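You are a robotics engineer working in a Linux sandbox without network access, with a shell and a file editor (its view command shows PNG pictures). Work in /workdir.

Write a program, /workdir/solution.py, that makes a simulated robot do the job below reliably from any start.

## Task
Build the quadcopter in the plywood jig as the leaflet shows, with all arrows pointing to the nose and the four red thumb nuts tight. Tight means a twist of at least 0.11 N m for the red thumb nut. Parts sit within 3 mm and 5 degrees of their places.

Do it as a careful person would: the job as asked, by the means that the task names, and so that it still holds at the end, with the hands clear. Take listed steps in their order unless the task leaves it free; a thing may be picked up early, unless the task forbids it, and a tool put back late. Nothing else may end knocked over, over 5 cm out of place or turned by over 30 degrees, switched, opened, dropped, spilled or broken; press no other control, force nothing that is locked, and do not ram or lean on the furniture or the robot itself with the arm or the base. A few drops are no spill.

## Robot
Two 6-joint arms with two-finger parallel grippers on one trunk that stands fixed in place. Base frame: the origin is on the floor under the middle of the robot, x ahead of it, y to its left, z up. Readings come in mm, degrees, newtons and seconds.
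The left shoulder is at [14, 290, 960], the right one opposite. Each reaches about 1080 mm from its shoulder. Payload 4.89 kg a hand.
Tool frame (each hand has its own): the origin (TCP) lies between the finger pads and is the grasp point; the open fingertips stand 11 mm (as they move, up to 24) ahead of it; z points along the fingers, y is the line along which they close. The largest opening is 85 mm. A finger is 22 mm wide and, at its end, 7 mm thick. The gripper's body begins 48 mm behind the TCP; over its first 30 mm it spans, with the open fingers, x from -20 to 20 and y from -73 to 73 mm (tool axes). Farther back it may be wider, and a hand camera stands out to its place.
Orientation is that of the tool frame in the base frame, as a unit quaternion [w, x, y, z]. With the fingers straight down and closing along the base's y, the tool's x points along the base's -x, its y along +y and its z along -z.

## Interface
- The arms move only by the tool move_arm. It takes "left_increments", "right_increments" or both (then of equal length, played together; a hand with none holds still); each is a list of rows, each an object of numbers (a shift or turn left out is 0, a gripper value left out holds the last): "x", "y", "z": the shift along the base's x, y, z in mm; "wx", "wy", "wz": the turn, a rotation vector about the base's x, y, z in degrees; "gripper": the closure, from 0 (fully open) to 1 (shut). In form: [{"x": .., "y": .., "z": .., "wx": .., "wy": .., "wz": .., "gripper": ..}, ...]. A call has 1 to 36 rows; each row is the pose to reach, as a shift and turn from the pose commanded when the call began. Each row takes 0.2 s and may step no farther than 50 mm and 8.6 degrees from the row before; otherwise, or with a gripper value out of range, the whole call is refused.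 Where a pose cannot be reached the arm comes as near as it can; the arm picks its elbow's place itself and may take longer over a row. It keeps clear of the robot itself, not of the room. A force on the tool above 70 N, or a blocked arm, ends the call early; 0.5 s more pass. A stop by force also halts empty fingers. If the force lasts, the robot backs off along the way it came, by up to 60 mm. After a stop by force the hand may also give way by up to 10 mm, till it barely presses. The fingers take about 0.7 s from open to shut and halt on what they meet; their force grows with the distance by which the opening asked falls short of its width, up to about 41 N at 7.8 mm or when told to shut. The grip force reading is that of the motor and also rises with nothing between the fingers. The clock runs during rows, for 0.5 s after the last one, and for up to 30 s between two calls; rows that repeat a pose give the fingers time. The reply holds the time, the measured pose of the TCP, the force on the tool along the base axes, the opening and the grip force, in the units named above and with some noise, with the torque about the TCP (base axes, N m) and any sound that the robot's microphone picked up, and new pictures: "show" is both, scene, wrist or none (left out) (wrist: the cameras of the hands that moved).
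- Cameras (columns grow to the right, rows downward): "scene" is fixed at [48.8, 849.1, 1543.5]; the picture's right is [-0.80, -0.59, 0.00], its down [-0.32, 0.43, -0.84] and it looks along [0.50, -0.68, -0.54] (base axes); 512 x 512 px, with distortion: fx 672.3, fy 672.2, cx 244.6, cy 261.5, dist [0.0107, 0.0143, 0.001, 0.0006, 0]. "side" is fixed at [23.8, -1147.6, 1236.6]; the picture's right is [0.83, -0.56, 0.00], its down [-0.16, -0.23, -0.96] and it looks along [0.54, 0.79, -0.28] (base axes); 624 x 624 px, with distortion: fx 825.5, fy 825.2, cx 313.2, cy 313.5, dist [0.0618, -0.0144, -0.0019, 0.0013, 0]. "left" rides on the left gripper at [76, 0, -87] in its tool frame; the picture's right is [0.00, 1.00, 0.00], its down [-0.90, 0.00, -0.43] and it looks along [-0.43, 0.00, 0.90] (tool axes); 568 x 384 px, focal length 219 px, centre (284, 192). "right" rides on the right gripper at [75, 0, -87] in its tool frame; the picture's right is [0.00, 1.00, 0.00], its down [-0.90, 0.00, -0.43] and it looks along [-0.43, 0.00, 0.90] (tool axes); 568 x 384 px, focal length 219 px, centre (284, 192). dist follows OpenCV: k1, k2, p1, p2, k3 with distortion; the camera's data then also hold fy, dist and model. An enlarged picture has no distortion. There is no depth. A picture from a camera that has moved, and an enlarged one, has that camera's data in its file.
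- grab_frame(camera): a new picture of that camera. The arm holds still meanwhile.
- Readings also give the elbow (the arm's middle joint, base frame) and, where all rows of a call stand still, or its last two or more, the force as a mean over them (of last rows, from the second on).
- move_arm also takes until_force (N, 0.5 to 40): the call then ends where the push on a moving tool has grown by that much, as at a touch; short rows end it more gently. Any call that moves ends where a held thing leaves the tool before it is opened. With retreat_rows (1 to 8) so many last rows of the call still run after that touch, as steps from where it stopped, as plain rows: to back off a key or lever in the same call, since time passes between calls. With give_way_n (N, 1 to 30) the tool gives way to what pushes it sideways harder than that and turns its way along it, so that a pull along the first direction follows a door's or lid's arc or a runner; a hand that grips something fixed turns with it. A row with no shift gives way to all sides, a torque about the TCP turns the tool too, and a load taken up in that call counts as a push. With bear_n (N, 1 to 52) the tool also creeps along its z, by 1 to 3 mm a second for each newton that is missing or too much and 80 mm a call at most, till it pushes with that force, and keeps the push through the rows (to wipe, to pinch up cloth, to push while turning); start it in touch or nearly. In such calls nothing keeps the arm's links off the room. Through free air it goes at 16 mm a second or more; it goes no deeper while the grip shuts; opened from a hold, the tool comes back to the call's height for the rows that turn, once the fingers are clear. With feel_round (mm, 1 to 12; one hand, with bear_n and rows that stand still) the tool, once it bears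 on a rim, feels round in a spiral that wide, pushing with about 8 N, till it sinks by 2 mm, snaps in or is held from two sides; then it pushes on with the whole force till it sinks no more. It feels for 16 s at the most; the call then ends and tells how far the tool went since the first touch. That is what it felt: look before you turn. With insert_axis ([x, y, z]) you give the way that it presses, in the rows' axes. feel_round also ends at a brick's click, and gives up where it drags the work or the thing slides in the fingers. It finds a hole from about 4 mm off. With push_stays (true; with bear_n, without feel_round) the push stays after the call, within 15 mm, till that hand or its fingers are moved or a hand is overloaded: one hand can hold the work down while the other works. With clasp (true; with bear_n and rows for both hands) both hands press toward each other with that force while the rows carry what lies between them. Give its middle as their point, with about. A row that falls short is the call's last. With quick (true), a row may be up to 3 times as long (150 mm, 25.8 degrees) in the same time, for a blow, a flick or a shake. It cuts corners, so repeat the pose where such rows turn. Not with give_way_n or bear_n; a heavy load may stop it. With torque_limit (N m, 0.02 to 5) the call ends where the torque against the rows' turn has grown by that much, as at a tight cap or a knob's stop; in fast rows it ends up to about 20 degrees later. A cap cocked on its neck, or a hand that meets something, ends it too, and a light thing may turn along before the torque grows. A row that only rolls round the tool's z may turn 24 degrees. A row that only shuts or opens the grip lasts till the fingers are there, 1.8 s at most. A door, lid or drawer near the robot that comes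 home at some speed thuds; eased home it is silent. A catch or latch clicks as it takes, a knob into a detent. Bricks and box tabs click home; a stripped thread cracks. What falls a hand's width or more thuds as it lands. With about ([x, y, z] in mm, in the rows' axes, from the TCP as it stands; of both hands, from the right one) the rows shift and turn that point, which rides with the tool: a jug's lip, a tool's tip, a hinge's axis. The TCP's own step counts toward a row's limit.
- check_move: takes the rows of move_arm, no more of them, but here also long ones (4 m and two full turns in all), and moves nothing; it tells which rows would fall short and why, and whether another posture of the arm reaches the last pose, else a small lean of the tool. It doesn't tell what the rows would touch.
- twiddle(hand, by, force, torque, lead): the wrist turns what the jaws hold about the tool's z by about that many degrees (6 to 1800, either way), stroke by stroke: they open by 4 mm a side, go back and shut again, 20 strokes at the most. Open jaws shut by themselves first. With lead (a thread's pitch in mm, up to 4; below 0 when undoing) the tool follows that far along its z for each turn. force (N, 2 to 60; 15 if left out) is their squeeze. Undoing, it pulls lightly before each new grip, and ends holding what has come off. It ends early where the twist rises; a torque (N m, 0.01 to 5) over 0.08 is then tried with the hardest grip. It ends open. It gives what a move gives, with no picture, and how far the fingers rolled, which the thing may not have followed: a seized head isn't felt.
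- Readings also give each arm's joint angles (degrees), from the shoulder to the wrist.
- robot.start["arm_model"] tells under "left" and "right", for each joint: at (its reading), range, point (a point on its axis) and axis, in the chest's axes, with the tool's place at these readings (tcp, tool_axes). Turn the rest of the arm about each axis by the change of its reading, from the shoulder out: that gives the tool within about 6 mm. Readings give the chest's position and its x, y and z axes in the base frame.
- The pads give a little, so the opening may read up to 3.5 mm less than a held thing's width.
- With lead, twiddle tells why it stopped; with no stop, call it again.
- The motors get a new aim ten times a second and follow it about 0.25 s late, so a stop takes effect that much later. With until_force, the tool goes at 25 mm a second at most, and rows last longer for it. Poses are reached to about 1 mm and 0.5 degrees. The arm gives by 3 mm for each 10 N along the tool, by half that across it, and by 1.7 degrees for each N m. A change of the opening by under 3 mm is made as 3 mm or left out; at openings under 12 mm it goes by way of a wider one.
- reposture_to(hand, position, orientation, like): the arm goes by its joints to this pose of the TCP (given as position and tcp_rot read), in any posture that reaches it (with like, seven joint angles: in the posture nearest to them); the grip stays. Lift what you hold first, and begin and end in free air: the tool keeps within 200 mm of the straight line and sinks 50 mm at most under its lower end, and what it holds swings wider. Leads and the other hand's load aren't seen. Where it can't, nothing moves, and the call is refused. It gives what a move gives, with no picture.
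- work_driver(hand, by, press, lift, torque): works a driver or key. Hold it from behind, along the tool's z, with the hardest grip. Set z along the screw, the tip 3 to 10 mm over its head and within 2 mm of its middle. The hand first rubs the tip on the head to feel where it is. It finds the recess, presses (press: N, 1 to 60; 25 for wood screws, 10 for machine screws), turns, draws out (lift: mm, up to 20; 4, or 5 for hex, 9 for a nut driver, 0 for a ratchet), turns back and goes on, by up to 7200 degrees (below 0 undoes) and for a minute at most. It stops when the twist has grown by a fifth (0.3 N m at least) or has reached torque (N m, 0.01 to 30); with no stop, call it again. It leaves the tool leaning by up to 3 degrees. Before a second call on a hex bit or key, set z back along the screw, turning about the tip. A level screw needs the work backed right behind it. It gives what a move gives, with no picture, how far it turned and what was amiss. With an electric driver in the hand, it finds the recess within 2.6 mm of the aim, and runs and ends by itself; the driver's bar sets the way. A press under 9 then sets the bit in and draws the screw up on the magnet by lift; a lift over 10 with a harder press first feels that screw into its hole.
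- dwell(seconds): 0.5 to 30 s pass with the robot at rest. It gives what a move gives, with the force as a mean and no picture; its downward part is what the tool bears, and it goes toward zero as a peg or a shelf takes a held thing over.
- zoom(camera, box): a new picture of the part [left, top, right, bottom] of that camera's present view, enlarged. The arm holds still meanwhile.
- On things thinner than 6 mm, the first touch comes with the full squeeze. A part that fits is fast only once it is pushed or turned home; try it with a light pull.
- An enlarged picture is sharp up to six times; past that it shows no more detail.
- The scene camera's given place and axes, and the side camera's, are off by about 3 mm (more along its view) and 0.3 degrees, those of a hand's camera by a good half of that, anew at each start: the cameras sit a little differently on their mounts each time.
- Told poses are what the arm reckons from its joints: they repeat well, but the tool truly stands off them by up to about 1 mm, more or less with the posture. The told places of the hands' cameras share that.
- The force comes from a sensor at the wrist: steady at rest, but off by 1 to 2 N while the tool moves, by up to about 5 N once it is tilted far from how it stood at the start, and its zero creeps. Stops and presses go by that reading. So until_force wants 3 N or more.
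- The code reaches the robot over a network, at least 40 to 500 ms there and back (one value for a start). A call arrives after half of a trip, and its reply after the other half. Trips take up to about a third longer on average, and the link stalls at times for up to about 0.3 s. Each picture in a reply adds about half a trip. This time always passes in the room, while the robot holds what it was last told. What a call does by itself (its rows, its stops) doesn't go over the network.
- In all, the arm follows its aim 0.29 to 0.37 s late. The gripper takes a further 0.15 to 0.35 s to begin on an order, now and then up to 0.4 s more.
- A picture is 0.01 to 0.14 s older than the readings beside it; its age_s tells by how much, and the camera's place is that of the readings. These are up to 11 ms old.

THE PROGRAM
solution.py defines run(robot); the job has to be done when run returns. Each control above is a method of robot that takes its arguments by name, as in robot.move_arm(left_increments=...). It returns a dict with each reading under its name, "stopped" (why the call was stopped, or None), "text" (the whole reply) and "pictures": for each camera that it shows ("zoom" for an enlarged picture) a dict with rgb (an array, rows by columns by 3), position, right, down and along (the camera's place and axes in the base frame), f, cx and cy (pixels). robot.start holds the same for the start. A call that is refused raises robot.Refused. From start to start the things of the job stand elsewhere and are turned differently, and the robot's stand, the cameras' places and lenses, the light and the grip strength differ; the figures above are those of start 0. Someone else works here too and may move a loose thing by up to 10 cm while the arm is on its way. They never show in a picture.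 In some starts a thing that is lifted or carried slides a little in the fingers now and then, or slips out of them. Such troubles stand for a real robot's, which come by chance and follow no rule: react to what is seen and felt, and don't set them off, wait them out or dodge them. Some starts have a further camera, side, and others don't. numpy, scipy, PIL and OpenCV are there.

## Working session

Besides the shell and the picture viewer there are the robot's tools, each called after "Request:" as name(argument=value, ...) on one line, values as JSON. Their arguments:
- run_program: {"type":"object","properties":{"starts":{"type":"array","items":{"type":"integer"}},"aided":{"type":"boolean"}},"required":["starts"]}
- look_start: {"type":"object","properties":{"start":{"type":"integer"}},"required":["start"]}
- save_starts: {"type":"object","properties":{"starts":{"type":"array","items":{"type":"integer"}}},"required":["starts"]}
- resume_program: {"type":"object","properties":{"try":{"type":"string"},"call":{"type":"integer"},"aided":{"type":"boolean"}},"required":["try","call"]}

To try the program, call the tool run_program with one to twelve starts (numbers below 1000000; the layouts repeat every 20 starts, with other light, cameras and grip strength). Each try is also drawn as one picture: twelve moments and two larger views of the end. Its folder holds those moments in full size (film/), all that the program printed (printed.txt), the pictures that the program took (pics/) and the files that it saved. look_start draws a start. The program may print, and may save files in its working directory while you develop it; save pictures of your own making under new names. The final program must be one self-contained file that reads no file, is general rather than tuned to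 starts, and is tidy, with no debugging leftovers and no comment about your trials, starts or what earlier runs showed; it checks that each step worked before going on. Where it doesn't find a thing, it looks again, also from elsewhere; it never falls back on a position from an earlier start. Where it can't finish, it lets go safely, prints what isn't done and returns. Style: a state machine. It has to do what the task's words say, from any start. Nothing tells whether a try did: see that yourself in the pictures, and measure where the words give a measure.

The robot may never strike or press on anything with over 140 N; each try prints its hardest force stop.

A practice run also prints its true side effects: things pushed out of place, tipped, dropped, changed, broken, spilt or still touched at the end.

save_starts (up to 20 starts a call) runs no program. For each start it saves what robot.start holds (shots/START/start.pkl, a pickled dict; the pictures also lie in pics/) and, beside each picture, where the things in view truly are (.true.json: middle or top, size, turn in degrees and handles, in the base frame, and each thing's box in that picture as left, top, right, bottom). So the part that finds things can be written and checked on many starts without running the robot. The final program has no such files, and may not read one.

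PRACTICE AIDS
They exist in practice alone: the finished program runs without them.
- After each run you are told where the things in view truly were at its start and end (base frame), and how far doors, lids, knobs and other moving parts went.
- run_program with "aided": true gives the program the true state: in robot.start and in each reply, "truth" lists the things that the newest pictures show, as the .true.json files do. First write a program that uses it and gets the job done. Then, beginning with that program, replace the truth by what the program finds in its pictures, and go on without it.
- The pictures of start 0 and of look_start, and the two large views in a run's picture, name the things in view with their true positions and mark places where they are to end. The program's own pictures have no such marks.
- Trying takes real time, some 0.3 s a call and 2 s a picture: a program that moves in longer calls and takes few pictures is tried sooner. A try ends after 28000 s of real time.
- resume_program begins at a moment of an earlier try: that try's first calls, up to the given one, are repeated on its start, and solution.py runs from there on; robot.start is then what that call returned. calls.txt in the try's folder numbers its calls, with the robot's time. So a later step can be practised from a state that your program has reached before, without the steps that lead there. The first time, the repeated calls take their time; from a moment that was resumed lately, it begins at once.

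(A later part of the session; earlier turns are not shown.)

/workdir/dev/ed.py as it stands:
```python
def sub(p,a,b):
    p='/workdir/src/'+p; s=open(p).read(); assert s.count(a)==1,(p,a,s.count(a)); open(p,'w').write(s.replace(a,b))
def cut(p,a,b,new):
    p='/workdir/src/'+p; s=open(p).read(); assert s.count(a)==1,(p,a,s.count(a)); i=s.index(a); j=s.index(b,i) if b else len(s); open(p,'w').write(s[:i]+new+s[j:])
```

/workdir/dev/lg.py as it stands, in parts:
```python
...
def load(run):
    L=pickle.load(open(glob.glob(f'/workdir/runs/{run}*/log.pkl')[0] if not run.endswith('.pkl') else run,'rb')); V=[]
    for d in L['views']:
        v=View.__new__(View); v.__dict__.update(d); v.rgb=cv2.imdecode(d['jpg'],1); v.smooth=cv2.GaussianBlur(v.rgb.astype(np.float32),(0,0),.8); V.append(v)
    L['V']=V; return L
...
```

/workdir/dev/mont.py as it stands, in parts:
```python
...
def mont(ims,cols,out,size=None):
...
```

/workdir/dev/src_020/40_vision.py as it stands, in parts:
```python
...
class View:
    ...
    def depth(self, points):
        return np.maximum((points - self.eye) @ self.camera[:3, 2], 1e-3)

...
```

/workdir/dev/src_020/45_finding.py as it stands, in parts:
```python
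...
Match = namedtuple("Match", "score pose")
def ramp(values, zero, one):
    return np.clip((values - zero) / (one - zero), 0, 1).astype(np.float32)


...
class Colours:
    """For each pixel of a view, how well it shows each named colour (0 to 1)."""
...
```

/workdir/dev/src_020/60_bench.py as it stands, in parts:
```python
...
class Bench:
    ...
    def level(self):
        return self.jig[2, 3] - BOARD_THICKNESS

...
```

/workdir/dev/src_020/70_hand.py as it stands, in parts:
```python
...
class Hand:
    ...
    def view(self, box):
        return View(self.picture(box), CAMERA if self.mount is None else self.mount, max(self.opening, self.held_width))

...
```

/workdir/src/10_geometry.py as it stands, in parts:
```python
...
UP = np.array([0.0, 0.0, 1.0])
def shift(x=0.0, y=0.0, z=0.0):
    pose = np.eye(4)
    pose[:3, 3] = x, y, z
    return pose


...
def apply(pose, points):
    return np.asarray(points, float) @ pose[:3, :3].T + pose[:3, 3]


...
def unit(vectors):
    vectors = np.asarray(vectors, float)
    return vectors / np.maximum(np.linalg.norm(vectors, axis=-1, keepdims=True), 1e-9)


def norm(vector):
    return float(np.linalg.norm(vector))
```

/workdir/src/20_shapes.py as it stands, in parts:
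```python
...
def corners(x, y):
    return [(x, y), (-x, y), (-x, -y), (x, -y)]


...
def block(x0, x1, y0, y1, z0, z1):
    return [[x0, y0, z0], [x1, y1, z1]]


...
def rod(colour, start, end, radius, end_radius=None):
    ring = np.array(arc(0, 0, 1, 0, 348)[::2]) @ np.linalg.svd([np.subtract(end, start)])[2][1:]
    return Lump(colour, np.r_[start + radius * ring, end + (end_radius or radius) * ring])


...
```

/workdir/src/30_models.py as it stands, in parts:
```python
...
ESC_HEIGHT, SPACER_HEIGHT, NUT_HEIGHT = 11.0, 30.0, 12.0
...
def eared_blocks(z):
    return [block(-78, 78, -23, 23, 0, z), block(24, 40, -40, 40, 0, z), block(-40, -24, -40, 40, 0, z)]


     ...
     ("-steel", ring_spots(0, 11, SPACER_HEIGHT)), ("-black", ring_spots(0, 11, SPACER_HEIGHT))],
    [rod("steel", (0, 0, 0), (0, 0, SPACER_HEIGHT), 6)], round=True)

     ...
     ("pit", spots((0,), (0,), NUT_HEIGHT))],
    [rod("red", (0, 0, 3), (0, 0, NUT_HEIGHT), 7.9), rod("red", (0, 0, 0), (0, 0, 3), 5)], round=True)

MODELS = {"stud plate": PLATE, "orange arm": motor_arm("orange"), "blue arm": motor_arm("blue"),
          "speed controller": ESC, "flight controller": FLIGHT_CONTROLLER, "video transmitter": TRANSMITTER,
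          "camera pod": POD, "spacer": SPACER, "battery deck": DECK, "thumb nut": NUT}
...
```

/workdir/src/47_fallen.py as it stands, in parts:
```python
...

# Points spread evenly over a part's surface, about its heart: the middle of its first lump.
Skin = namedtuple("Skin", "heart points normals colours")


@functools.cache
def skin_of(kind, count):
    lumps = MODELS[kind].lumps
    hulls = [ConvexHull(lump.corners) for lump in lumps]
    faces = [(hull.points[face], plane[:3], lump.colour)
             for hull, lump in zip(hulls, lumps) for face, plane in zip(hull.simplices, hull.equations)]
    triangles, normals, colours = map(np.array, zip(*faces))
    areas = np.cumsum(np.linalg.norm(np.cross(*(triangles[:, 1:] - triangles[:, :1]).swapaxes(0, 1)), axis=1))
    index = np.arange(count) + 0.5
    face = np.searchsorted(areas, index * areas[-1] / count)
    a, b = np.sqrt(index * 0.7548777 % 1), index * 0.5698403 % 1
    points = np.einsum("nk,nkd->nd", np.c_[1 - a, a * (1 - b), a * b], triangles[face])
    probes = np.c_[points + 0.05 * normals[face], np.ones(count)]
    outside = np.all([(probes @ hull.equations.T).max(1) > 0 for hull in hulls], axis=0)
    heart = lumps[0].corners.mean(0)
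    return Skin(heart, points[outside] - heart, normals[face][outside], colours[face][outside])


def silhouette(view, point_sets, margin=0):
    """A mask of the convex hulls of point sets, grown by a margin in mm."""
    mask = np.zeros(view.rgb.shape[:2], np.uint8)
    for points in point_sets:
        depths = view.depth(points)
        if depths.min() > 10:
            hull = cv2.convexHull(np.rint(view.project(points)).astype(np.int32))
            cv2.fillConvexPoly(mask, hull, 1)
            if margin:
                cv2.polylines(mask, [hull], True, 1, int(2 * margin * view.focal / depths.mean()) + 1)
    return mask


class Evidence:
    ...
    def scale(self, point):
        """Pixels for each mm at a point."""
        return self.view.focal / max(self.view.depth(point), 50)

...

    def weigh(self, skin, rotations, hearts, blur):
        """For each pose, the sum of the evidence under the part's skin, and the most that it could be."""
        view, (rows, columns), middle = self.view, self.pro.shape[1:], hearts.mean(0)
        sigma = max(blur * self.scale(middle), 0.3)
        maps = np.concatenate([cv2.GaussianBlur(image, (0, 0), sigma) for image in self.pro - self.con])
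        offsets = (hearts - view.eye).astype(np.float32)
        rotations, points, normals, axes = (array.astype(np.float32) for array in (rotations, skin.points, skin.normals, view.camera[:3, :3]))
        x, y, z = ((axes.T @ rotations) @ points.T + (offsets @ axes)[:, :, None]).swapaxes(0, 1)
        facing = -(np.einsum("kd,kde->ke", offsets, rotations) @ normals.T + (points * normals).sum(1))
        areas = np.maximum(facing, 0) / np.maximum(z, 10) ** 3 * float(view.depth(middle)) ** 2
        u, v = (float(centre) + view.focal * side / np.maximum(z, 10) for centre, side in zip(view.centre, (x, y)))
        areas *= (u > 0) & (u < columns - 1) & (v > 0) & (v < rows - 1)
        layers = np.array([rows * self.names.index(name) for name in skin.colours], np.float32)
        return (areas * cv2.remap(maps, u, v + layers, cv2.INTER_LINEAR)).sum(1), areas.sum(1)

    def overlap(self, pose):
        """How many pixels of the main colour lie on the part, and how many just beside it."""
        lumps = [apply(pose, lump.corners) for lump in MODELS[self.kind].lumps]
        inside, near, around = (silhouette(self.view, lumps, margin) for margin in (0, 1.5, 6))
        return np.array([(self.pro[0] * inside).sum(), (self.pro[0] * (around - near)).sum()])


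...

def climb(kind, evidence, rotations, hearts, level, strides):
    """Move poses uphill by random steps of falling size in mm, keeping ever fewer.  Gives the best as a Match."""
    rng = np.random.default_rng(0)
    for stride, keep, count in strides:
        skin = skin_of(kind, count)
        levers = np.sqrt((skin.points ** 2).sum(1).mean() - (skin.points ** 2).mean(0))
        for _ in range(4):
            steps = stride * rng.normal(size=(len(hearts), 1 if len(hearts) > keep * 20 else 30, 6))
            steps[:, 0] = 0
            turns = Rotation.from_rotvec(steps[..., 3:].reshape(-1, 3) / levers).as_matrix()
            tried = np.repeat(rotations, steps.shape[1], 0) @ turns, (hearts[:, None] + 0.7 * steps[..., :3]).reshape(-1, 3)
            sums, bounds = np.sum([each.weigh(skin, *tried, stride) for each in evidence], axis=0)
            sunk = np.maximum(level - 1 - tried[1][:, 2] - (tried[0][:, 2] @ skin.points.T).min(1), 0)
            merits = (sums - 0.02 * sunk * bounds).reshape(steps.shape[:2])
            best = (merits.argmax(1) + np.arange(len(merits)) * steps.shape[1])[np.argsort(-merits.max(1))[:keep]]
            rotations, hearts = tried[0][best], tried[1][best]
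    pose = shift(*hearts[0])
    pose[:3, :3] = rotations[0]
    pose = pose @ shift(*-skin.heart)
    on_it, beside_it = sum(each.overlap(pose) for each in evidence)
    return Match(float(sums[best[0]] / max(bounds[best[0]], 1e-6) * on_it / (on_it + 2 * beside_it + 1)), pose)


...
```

View /workdir/v/f22.png

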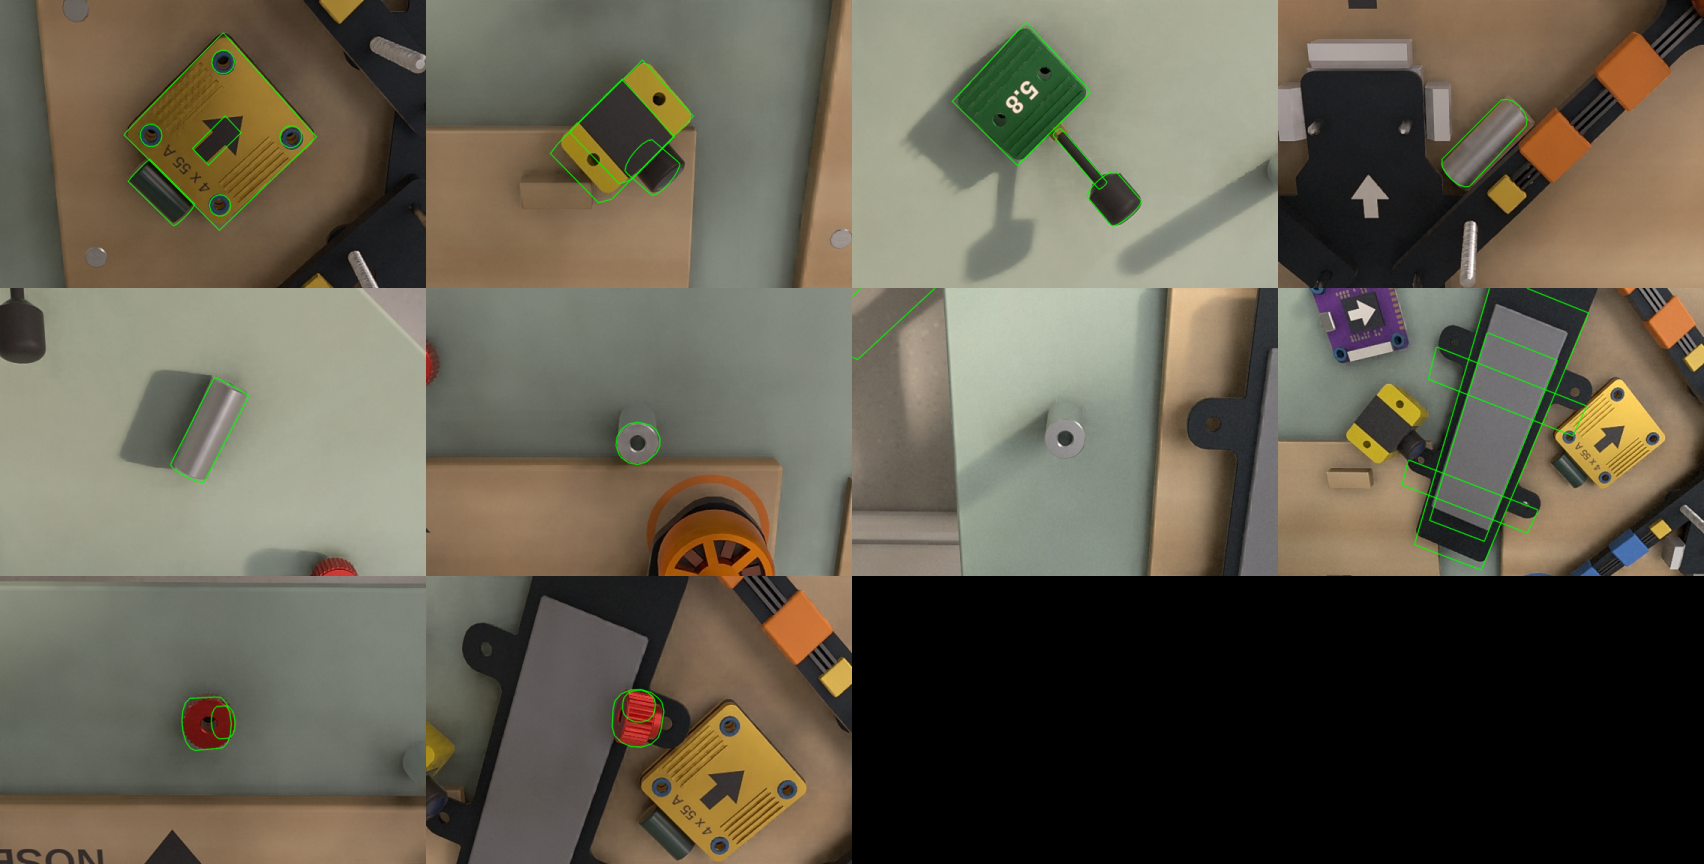

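View /workdir/v/f24.png

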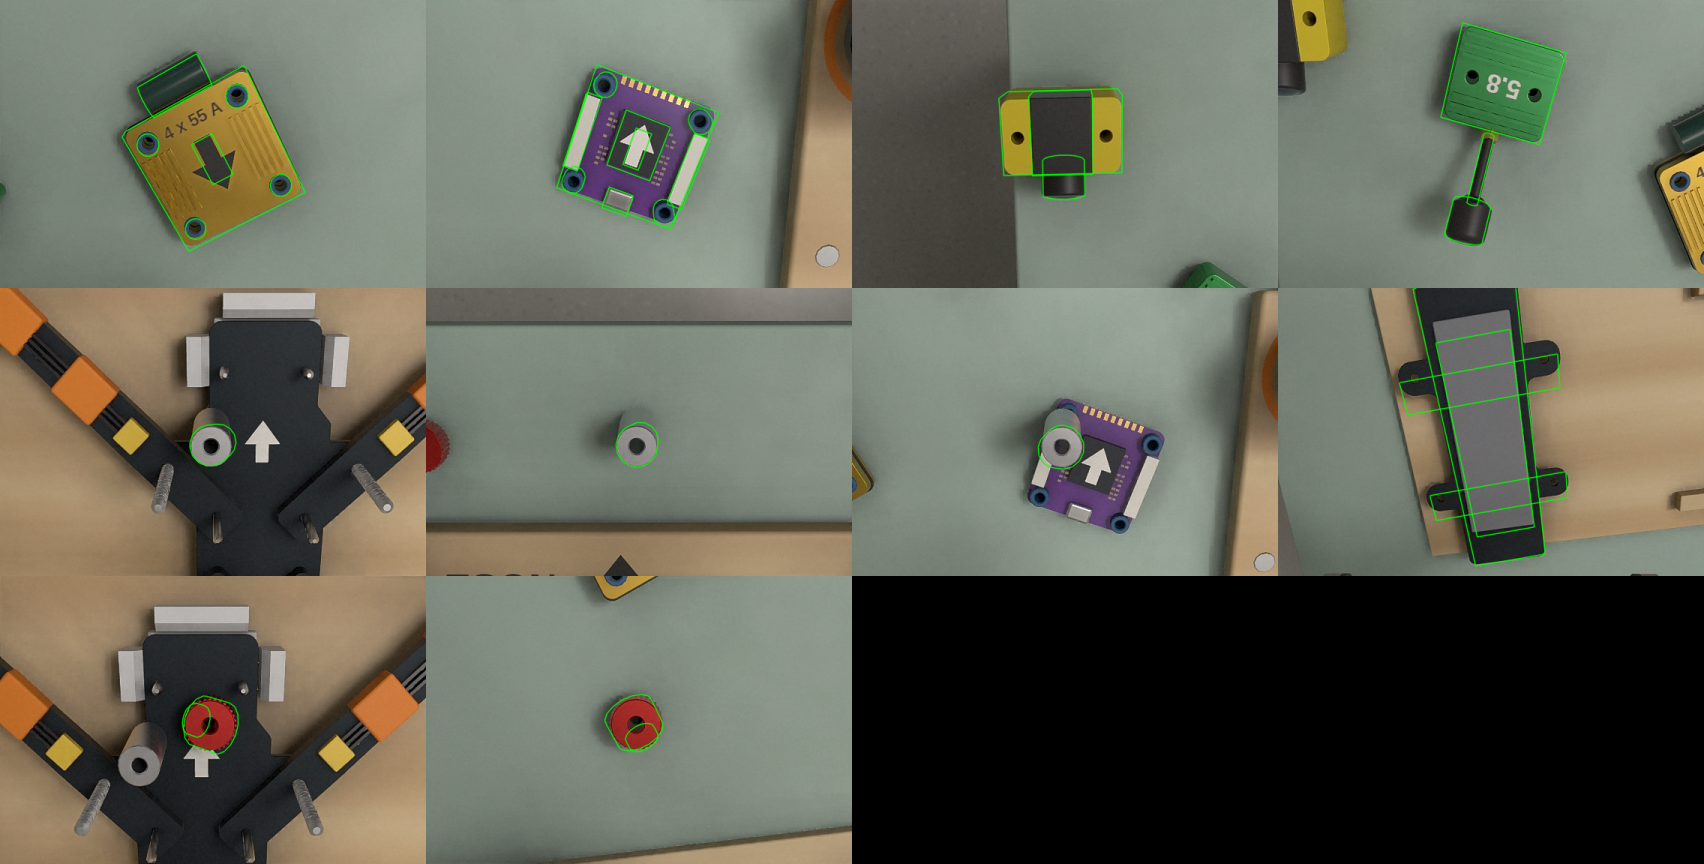

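```bash
cd /workdir/dev; python - <<'E'
from ed import *
cut('47_fallen.py','# Points spread evenly','def silhouette','''# Points spread evenly over a part's surface, about its heart: the middle of its first lump.
# shown: for each of the DIRECTIONS, which points the part itself leaves in view.
Skin = namedtuple("Skin", "heart points normals colours shown")
DIRECTIONS = Rotation.random(400, random_state=0).apply(UP)


@functools.cache
def skin_of(kind, count):
    lumps = MODELS[kind].lumps
    hulls = [ConvexHull(lump.corners) for lump in lumps]
    faces = [(hull.points[face], plane[:3], lump.colour)
             for hull, lump in zip(hulls, lumps) for face, plane in zip(hull.simplices, hull.equations)]
    triangles, normals, colours = map(np.array, zip(*faces))
    areas = np.cumsum(np.linalg.norm(np.cross(*(triangles[:, 1:] - triangles[:, :1]).swapaxes(0, 1)), axis=1))
    index = np.arange(count) + 0.5
    face = np.searchsorted(areas, index * areas[-1] / count)
    a, b = np.sqrt(index * 0.7548777 % 1), index * 0.5698403 % 1
    points = np.einsum("nk,nkd->nd", np.c_[1 - a, a * (1 - b), a * b], triangles[face])
    normals, shown = normals[face], np.ones((len(DIRECTIONS), count), bool)
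    for hull in hulls:
        planes = np.unique(hull.equations.round(6), axis=0)
        heights = np.c_[points + 0.05 * normals, np.ones(count)] @ planes.T
        for row, slopes in zip(shown, DIRECTIONS @ planes[:, :3].T):
            crossings = -heights / slopes
            row &= crossings[:, slopes < 0].max(1, initial=0) > crossings[:, slopes > 0].min(1)
    heart, outer = lumps[0].corners.mean(0), shown.any(0)
    return Skin(heart, points[outer] - heart, normals[outer], colours[face][outer], shown[:, outer])


''')
cut('47_fallen.py','    def weigh(','    def overlap','''    def weigh(self, skin, rotations, hearts, blur):
        """For each pose, the sum of the evidence under the part's skin, and the most that it could be."""
        view, (rows, columns), middle = self.view, self.pro.shape[1:], hearts.mean(0)
        sigma = max(blur * self.scale(middle), 0.3)
        maps = np.concatenate([cv2.GaussianBlur(image, (0, 0), sigma) for image in self.pro - self.con])
        offsets = hearts - view.eye
        to_eye = -np.einsum("kd,kde->ke", unit(offsets), rotations)
        x, y, z = np.float32((view.camera[:3, :3].T @ rotations) @ skin.points.T + (offsets @ view.camera[:3, :3])[:, :, None]).swapaxes(0, 1)
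        z = np.maximum(z, 10)
        u, v = (float(centre) + view.focal * side / z for centre, side in zip(view.centre, (x, y)))
        facing = np.maximum(to_eye @ skin.normals.T, 0)
        areas = facing * (view.depth(middle) / z) ** 2 * skin.shown[np.argmax(to_eye @ DIRECTIONS.T, axis=1)]
        areas *= (u > 0) & (u < columns - 1) & (v > 0) & (v < rows - 1)
        if self.kind == "spacer":  # where it mirrors the ground it has the ground's colour
            areas *= ramp(2 * facing * (rotations[:, 2] @ skin.normals.T) + unit(offsets)[:, 2:], -0.4, 0.1)
        layers = np.array([rows * self.names.index(name) for name in skin.colours], np.float32)
        return (areas * cv2.remap(maps, u, v + layers, cv2.INTER_LINEAR)).sum(1), areas.sum(1)

''')
cut('47_fallen.py','def climb(',None,'''def attitude_score(kind, evidence, pose):
    """How well the views show the part at a pose (0 to 1)."""
    skin = skin_of(kind, 2000)
    total, bound = np.sum([each.weigh(skin, pose[None, :3, :3], apply(pose, [skin.heart]), 0.3) for each in evidence], axis=0)[:, 0]
    on_it, beside_it = sum(each.overlap(pose) for each in evidence)
    return float(max(total, 0) / max(bound, 1) * on_it / (on_it + 2 * beside_it + 1))


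def find_attitude(kind, evidence, heart, level):
    """The Match of a part that lies anyhow with its heart near a place, and nowhere below a level.

    Random attitudes climb by random steps of falling size, and ever fewer of them are kept.
    """
    rotations = Rotation.random(400 if MODELS[kind].round else 6000, random_state=0).as_matrix()
    hearts, rng = np.tile(heart, (len(rotations), 1)), np.random.default_rng(0)
    for stride, rounds, children, keep, count in ((3, 1, 1, 200, 400), (2.5, 2, 12, 60, 400), (2, 4, 24, 24, 400),
                                                  (1.2, 5, 24, 10, 800), (0.6, 5, 30, 4, 2000), (0.3, 5, 40, 2, 2000)):
        skin = skin_of(kind, count)
        levers = np.sqrt((skin.points ** 2).sum(1).mean() - (skin.points ** 2).mean(0))
        for _ in range(rounds):
            shape = (len(hearts), children, 6)
            steps = stride * rng.normal(size=shape) * rng.choice([0, 0, 0.5, 1, 3], shape)
            steps[:, 0] = 0
            hearts = (hearts[:, None] + steps[..., :3] @ rotations.swapaxes(1, 2)).reshape(-1, 3)
            rotations = np.repeat(rotations, children, 0) @ Rotation.from_rotvec(steps[..., 3:].reshape(-1, 3) / levers).as_matrix()
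            totals, bounds = np.sum([each.weigh(skin, rotations, hearts, 0.7 * stride) for each in evidence], axis=0)
            sunk = np.maximum(level - 1 - hearts[:, 2] - (rotations[:, 2] @ skin.points.T).min(1), 0)
            merits = (totals - 0.03 * sunk * bounds).reshape(shape[:2])
            best = (merits.argmax(1) + children * np.arange(len(merits)))[np.argsort(-merits.max(1))[:keep]]
            rotations, hearts = rotations[best], hearts[best]
    pose = shift(*hearts[0])
    pose[:3, :3] = rotations[0]
    pose = pose @ shift(*-skin.heart)
    return Match(attitude_score(kind, evidence, pose), pose)
''')
sub('30_models.py','''[rod("steel", (0, 0, 0), (0, 0, SPACER_HEIGHT), 6)]''','''[rod("steel", (0, 0, 0), (0, 0, SPACER_HEIGHT), 6), rod("pit", (0, 0, -0.1), (0, 0, SPACER_HEIGHT + 0.1), 2.2)]''')
sub('30_models.py','''rod("red", (0, 0, 0), (0, 0, 3), 5)], round''','''rod("red", (0, 0, 0), (0, 0, 3), 5),
     rod("pit", (0, 0, -0.1), (0, 0, NUT_HEIGHT + 0.1), 2.6)], round''')
sub('30_models.py','''    return [block(-78, 78, -23, 23, 0, z), block(24, 40, -40, 40, 0, z), block(-40, -24, -40, 40, 0, z)]''','''    return [block(-78, 78, -23, 23, 0, z), block(24, 40, -40, 40, 0.1, z - 0.1), block(-40, -24, -40, 40, 0.1, z - 0.1)]''')
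E
cat > t59.py <<'E'
from lg import *
ims=[]
for r,n in (('020_start22',85),('020_start24',120),('020_start24',99),('020_start34',98),('020_start24',133),('020_start22',132)):
    v=load(r)['V'][n]; c=Colours(v)
    ims+= [v.rgb[80:300,150:450], (255*np.dstack([c['red'],c['pit'],c['steel']])).astype(np.uint8)[80:300,150:450]]
mont(ims,4,'/workdir/v/a.png')
E
python t59.py; python t58.py 020_start22 020_start24 020_start34
```

```text
speed controller   nv 2 sc [0.71] err [ 0.49 -1.09 -0.71] lean 3 true 0.0 t 0.2 1.2 seed [ 0.64 -0.23 -7.96]
camera pod         nv 3 sc [0.83, 0.83] err [-0.86 -0.61 -0.08] lean 14 true 17.0 t 0.2 1.6 seed [-10.08  11.7    1.52]
video transmitter  nv 3 sc [0.71] err [-0.99 -1.51  1.84] lean 5 true 0.0 t 0.3 1.1 seed [-2.46  1.32  0.37]
spacer             nv 3 sc [0.81, 0.8] err [-0.47 -2.5   1.77] lean 76 true 90.0 t 0.2 1.3 seed [ 5.33 -5.14 -0.27]
spacer             nv 3 sc [0.86, 0.85] err [-0.8  -0.98  0.22] lean 93 true 90.0 t 0.2 1.1 seed [-6.76 -1.32  1.29]
spacer             nv 3 sc [0.94] err [ 2.31 -1.55  0.64] lean 169 true 0.0 t 0.2 0.5 seed [ 2.89  1.49 -8.05]
spacer             nv 3 sc [0.86, 0.32] err [2.46 0.53 0.47] lean 165 true 0.0 t 0.2 1.0 seed [ 0.21 -0.43 -1.88]
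battery deck       nv 3 sc [0.89, 0.89] err [-1.06  0.68 -1.41] lean 9 true 12.0 t 0.2 1.3 seed [ 33.57 -10.64  -8.34]
thumb nut          nv 3 sc [0.9] err [ 0.62 -1.43  0.29] lean 9 true 0.0 t 0.2 0.7 seed [-0.21 -1.03 -0.21]
thumb nut          nv 3 sc [0.94] err [-0.55  0.12  0.16] lean 77 true 77.0 t 0.2 0.6 seed [ 1.12  1.27 -5.91]
speed controller   nv 3 sc [0.68] err [ 0.55 -1.59  0.54] lean 2 true 0.0 t 0.3 0.9 seed [-0.25  1.65  2.57]
flight controller  nv 3 sc [0.65] err [ 0.92 -1.13  2.21] lean 6 true 0.0 t 0.3 1.2 seed [ 1.56 -1.46  2.11]
camera pod         nv 3 sc [0.82, 0.6] err [ 1.37 -0.65  0.74] lean 1 true 0.0 t 0.2 1.2 seed [-0.87 13.27  0.94]
video transmitter  nv 3 sc [0.77] err [-0.07 -1.05  1.73] lean 5 true 0.0 t 0.3 0.9 seed [-1.25  1.25  0.4 ]
spacer             nv 3 sc [0.32] err [ 2.26 -2.34 -1.57] lean 173 true 0.0 t 0.2 0.6 seed [  2.89  -2.52 -10.96]
spacer             nv 3 sc [0.91, 0.48] err [ 2.39 -1.75  0.36] lean 174 true 0.0 t 0.2 1.2 seed [ 2.68  1.55 -7.87]
spacer             nv 3 sc [0.41, 0.42] err [2.13 1.55 2.52] lean 168 true 0.0 t 0.2 1.2 seed [ 13.04   8.34 -19.05]
spacer none
battery deck       nv 3 sc [0.9, 0.9] err [ 1.5  -1.66 -0.93] lean 2 true 0.0 t 0.2 1.3 seed [33.51  4.16 -7.9 ]
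thumb nut          nv 3 sc [0.93] err [ 1.17 -0.16  2.04] lean 18 true 0.0 t 0.2 0.5 seed [  2.02   0.39 -12.91]
thumb nut          nv 3 sc [0.9] err [ 1.19 -1.72  0.96] lean 14 true 0.0 t 0.2 0.7 seed [-0.74 -0.72 -0.95]
speed controller   nv 3 sc [0.72] err [-0.55 -0.3  -0.51] lean 4 true 0.0 t 0.3 1.1 seed [ 0.67  1.45 -8.26]
flight controller  nv 3 sc [0.73] err [-1.46  0.68 -0.07] lean 2 true 0.0 t 0.3 1.0 seed [-1.04 -0.71  3.49]
camera pod         nv 3 sc [0.82, 0.8] err [ 0.67 -0.14  0.71] lean 4 true 0.0 t 0.3 1.4 seed [-12.22  -4.58  -5.12]
video transmitter  nv 3 sc [0.76] err [-0.5  -0.49 -0.57] lean 113 true 115.0 t 0.3 1.0 seed [ 0.73  0.53 -9.26]
spacer             nv 3 sc [0.51, 0.56] err [6.41 3.94 0.69] lean 151 true 0.0 t 0.2 1.2 seed [-4.05 -4.06  3.78]
spacer             nv 3 sc [0.91, 0.86] err [-1.08  1.08  1.33] lean 88 true 90.0 t 0.2 1.2 seed [ -4.01  -3.44 -11.63]
spacer             nv 3 sc [0.7, 0.91] err [0.55 2.02 0.39] lean 172 true 0.0 t 0.2 1.5 seed [-43.22   5.59 -30.83]
spacer             nv 2 sc [0.95, 0.94] err [-0.1  -0.01 -0.16] lean 92 true 90.0 t 0.2 1.0 seed [ 7.7   4.86 -4.38]
battery deck       nv 3 sc [0.72, 0.73] err [ 1.79 -0.11 -8.63] lean 17 true 17.0 t 0.2 1.5 seed [-36.78   5.03 -29.08]
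thumb nut          nv 3 sc [0.93, 0.47] err [ 0.21  0.56 -0.22] lean 88 true 90.0 t 0.3 1.1 seed [ 0.23  0.9  -0.21]
thumb nut          nv 3 sc [0.9] err [-0.16  0.67  1.13] lean 12 true 0.0 t 0.3 0.6 seed [ 0.24 -0.72 -1.08]
```

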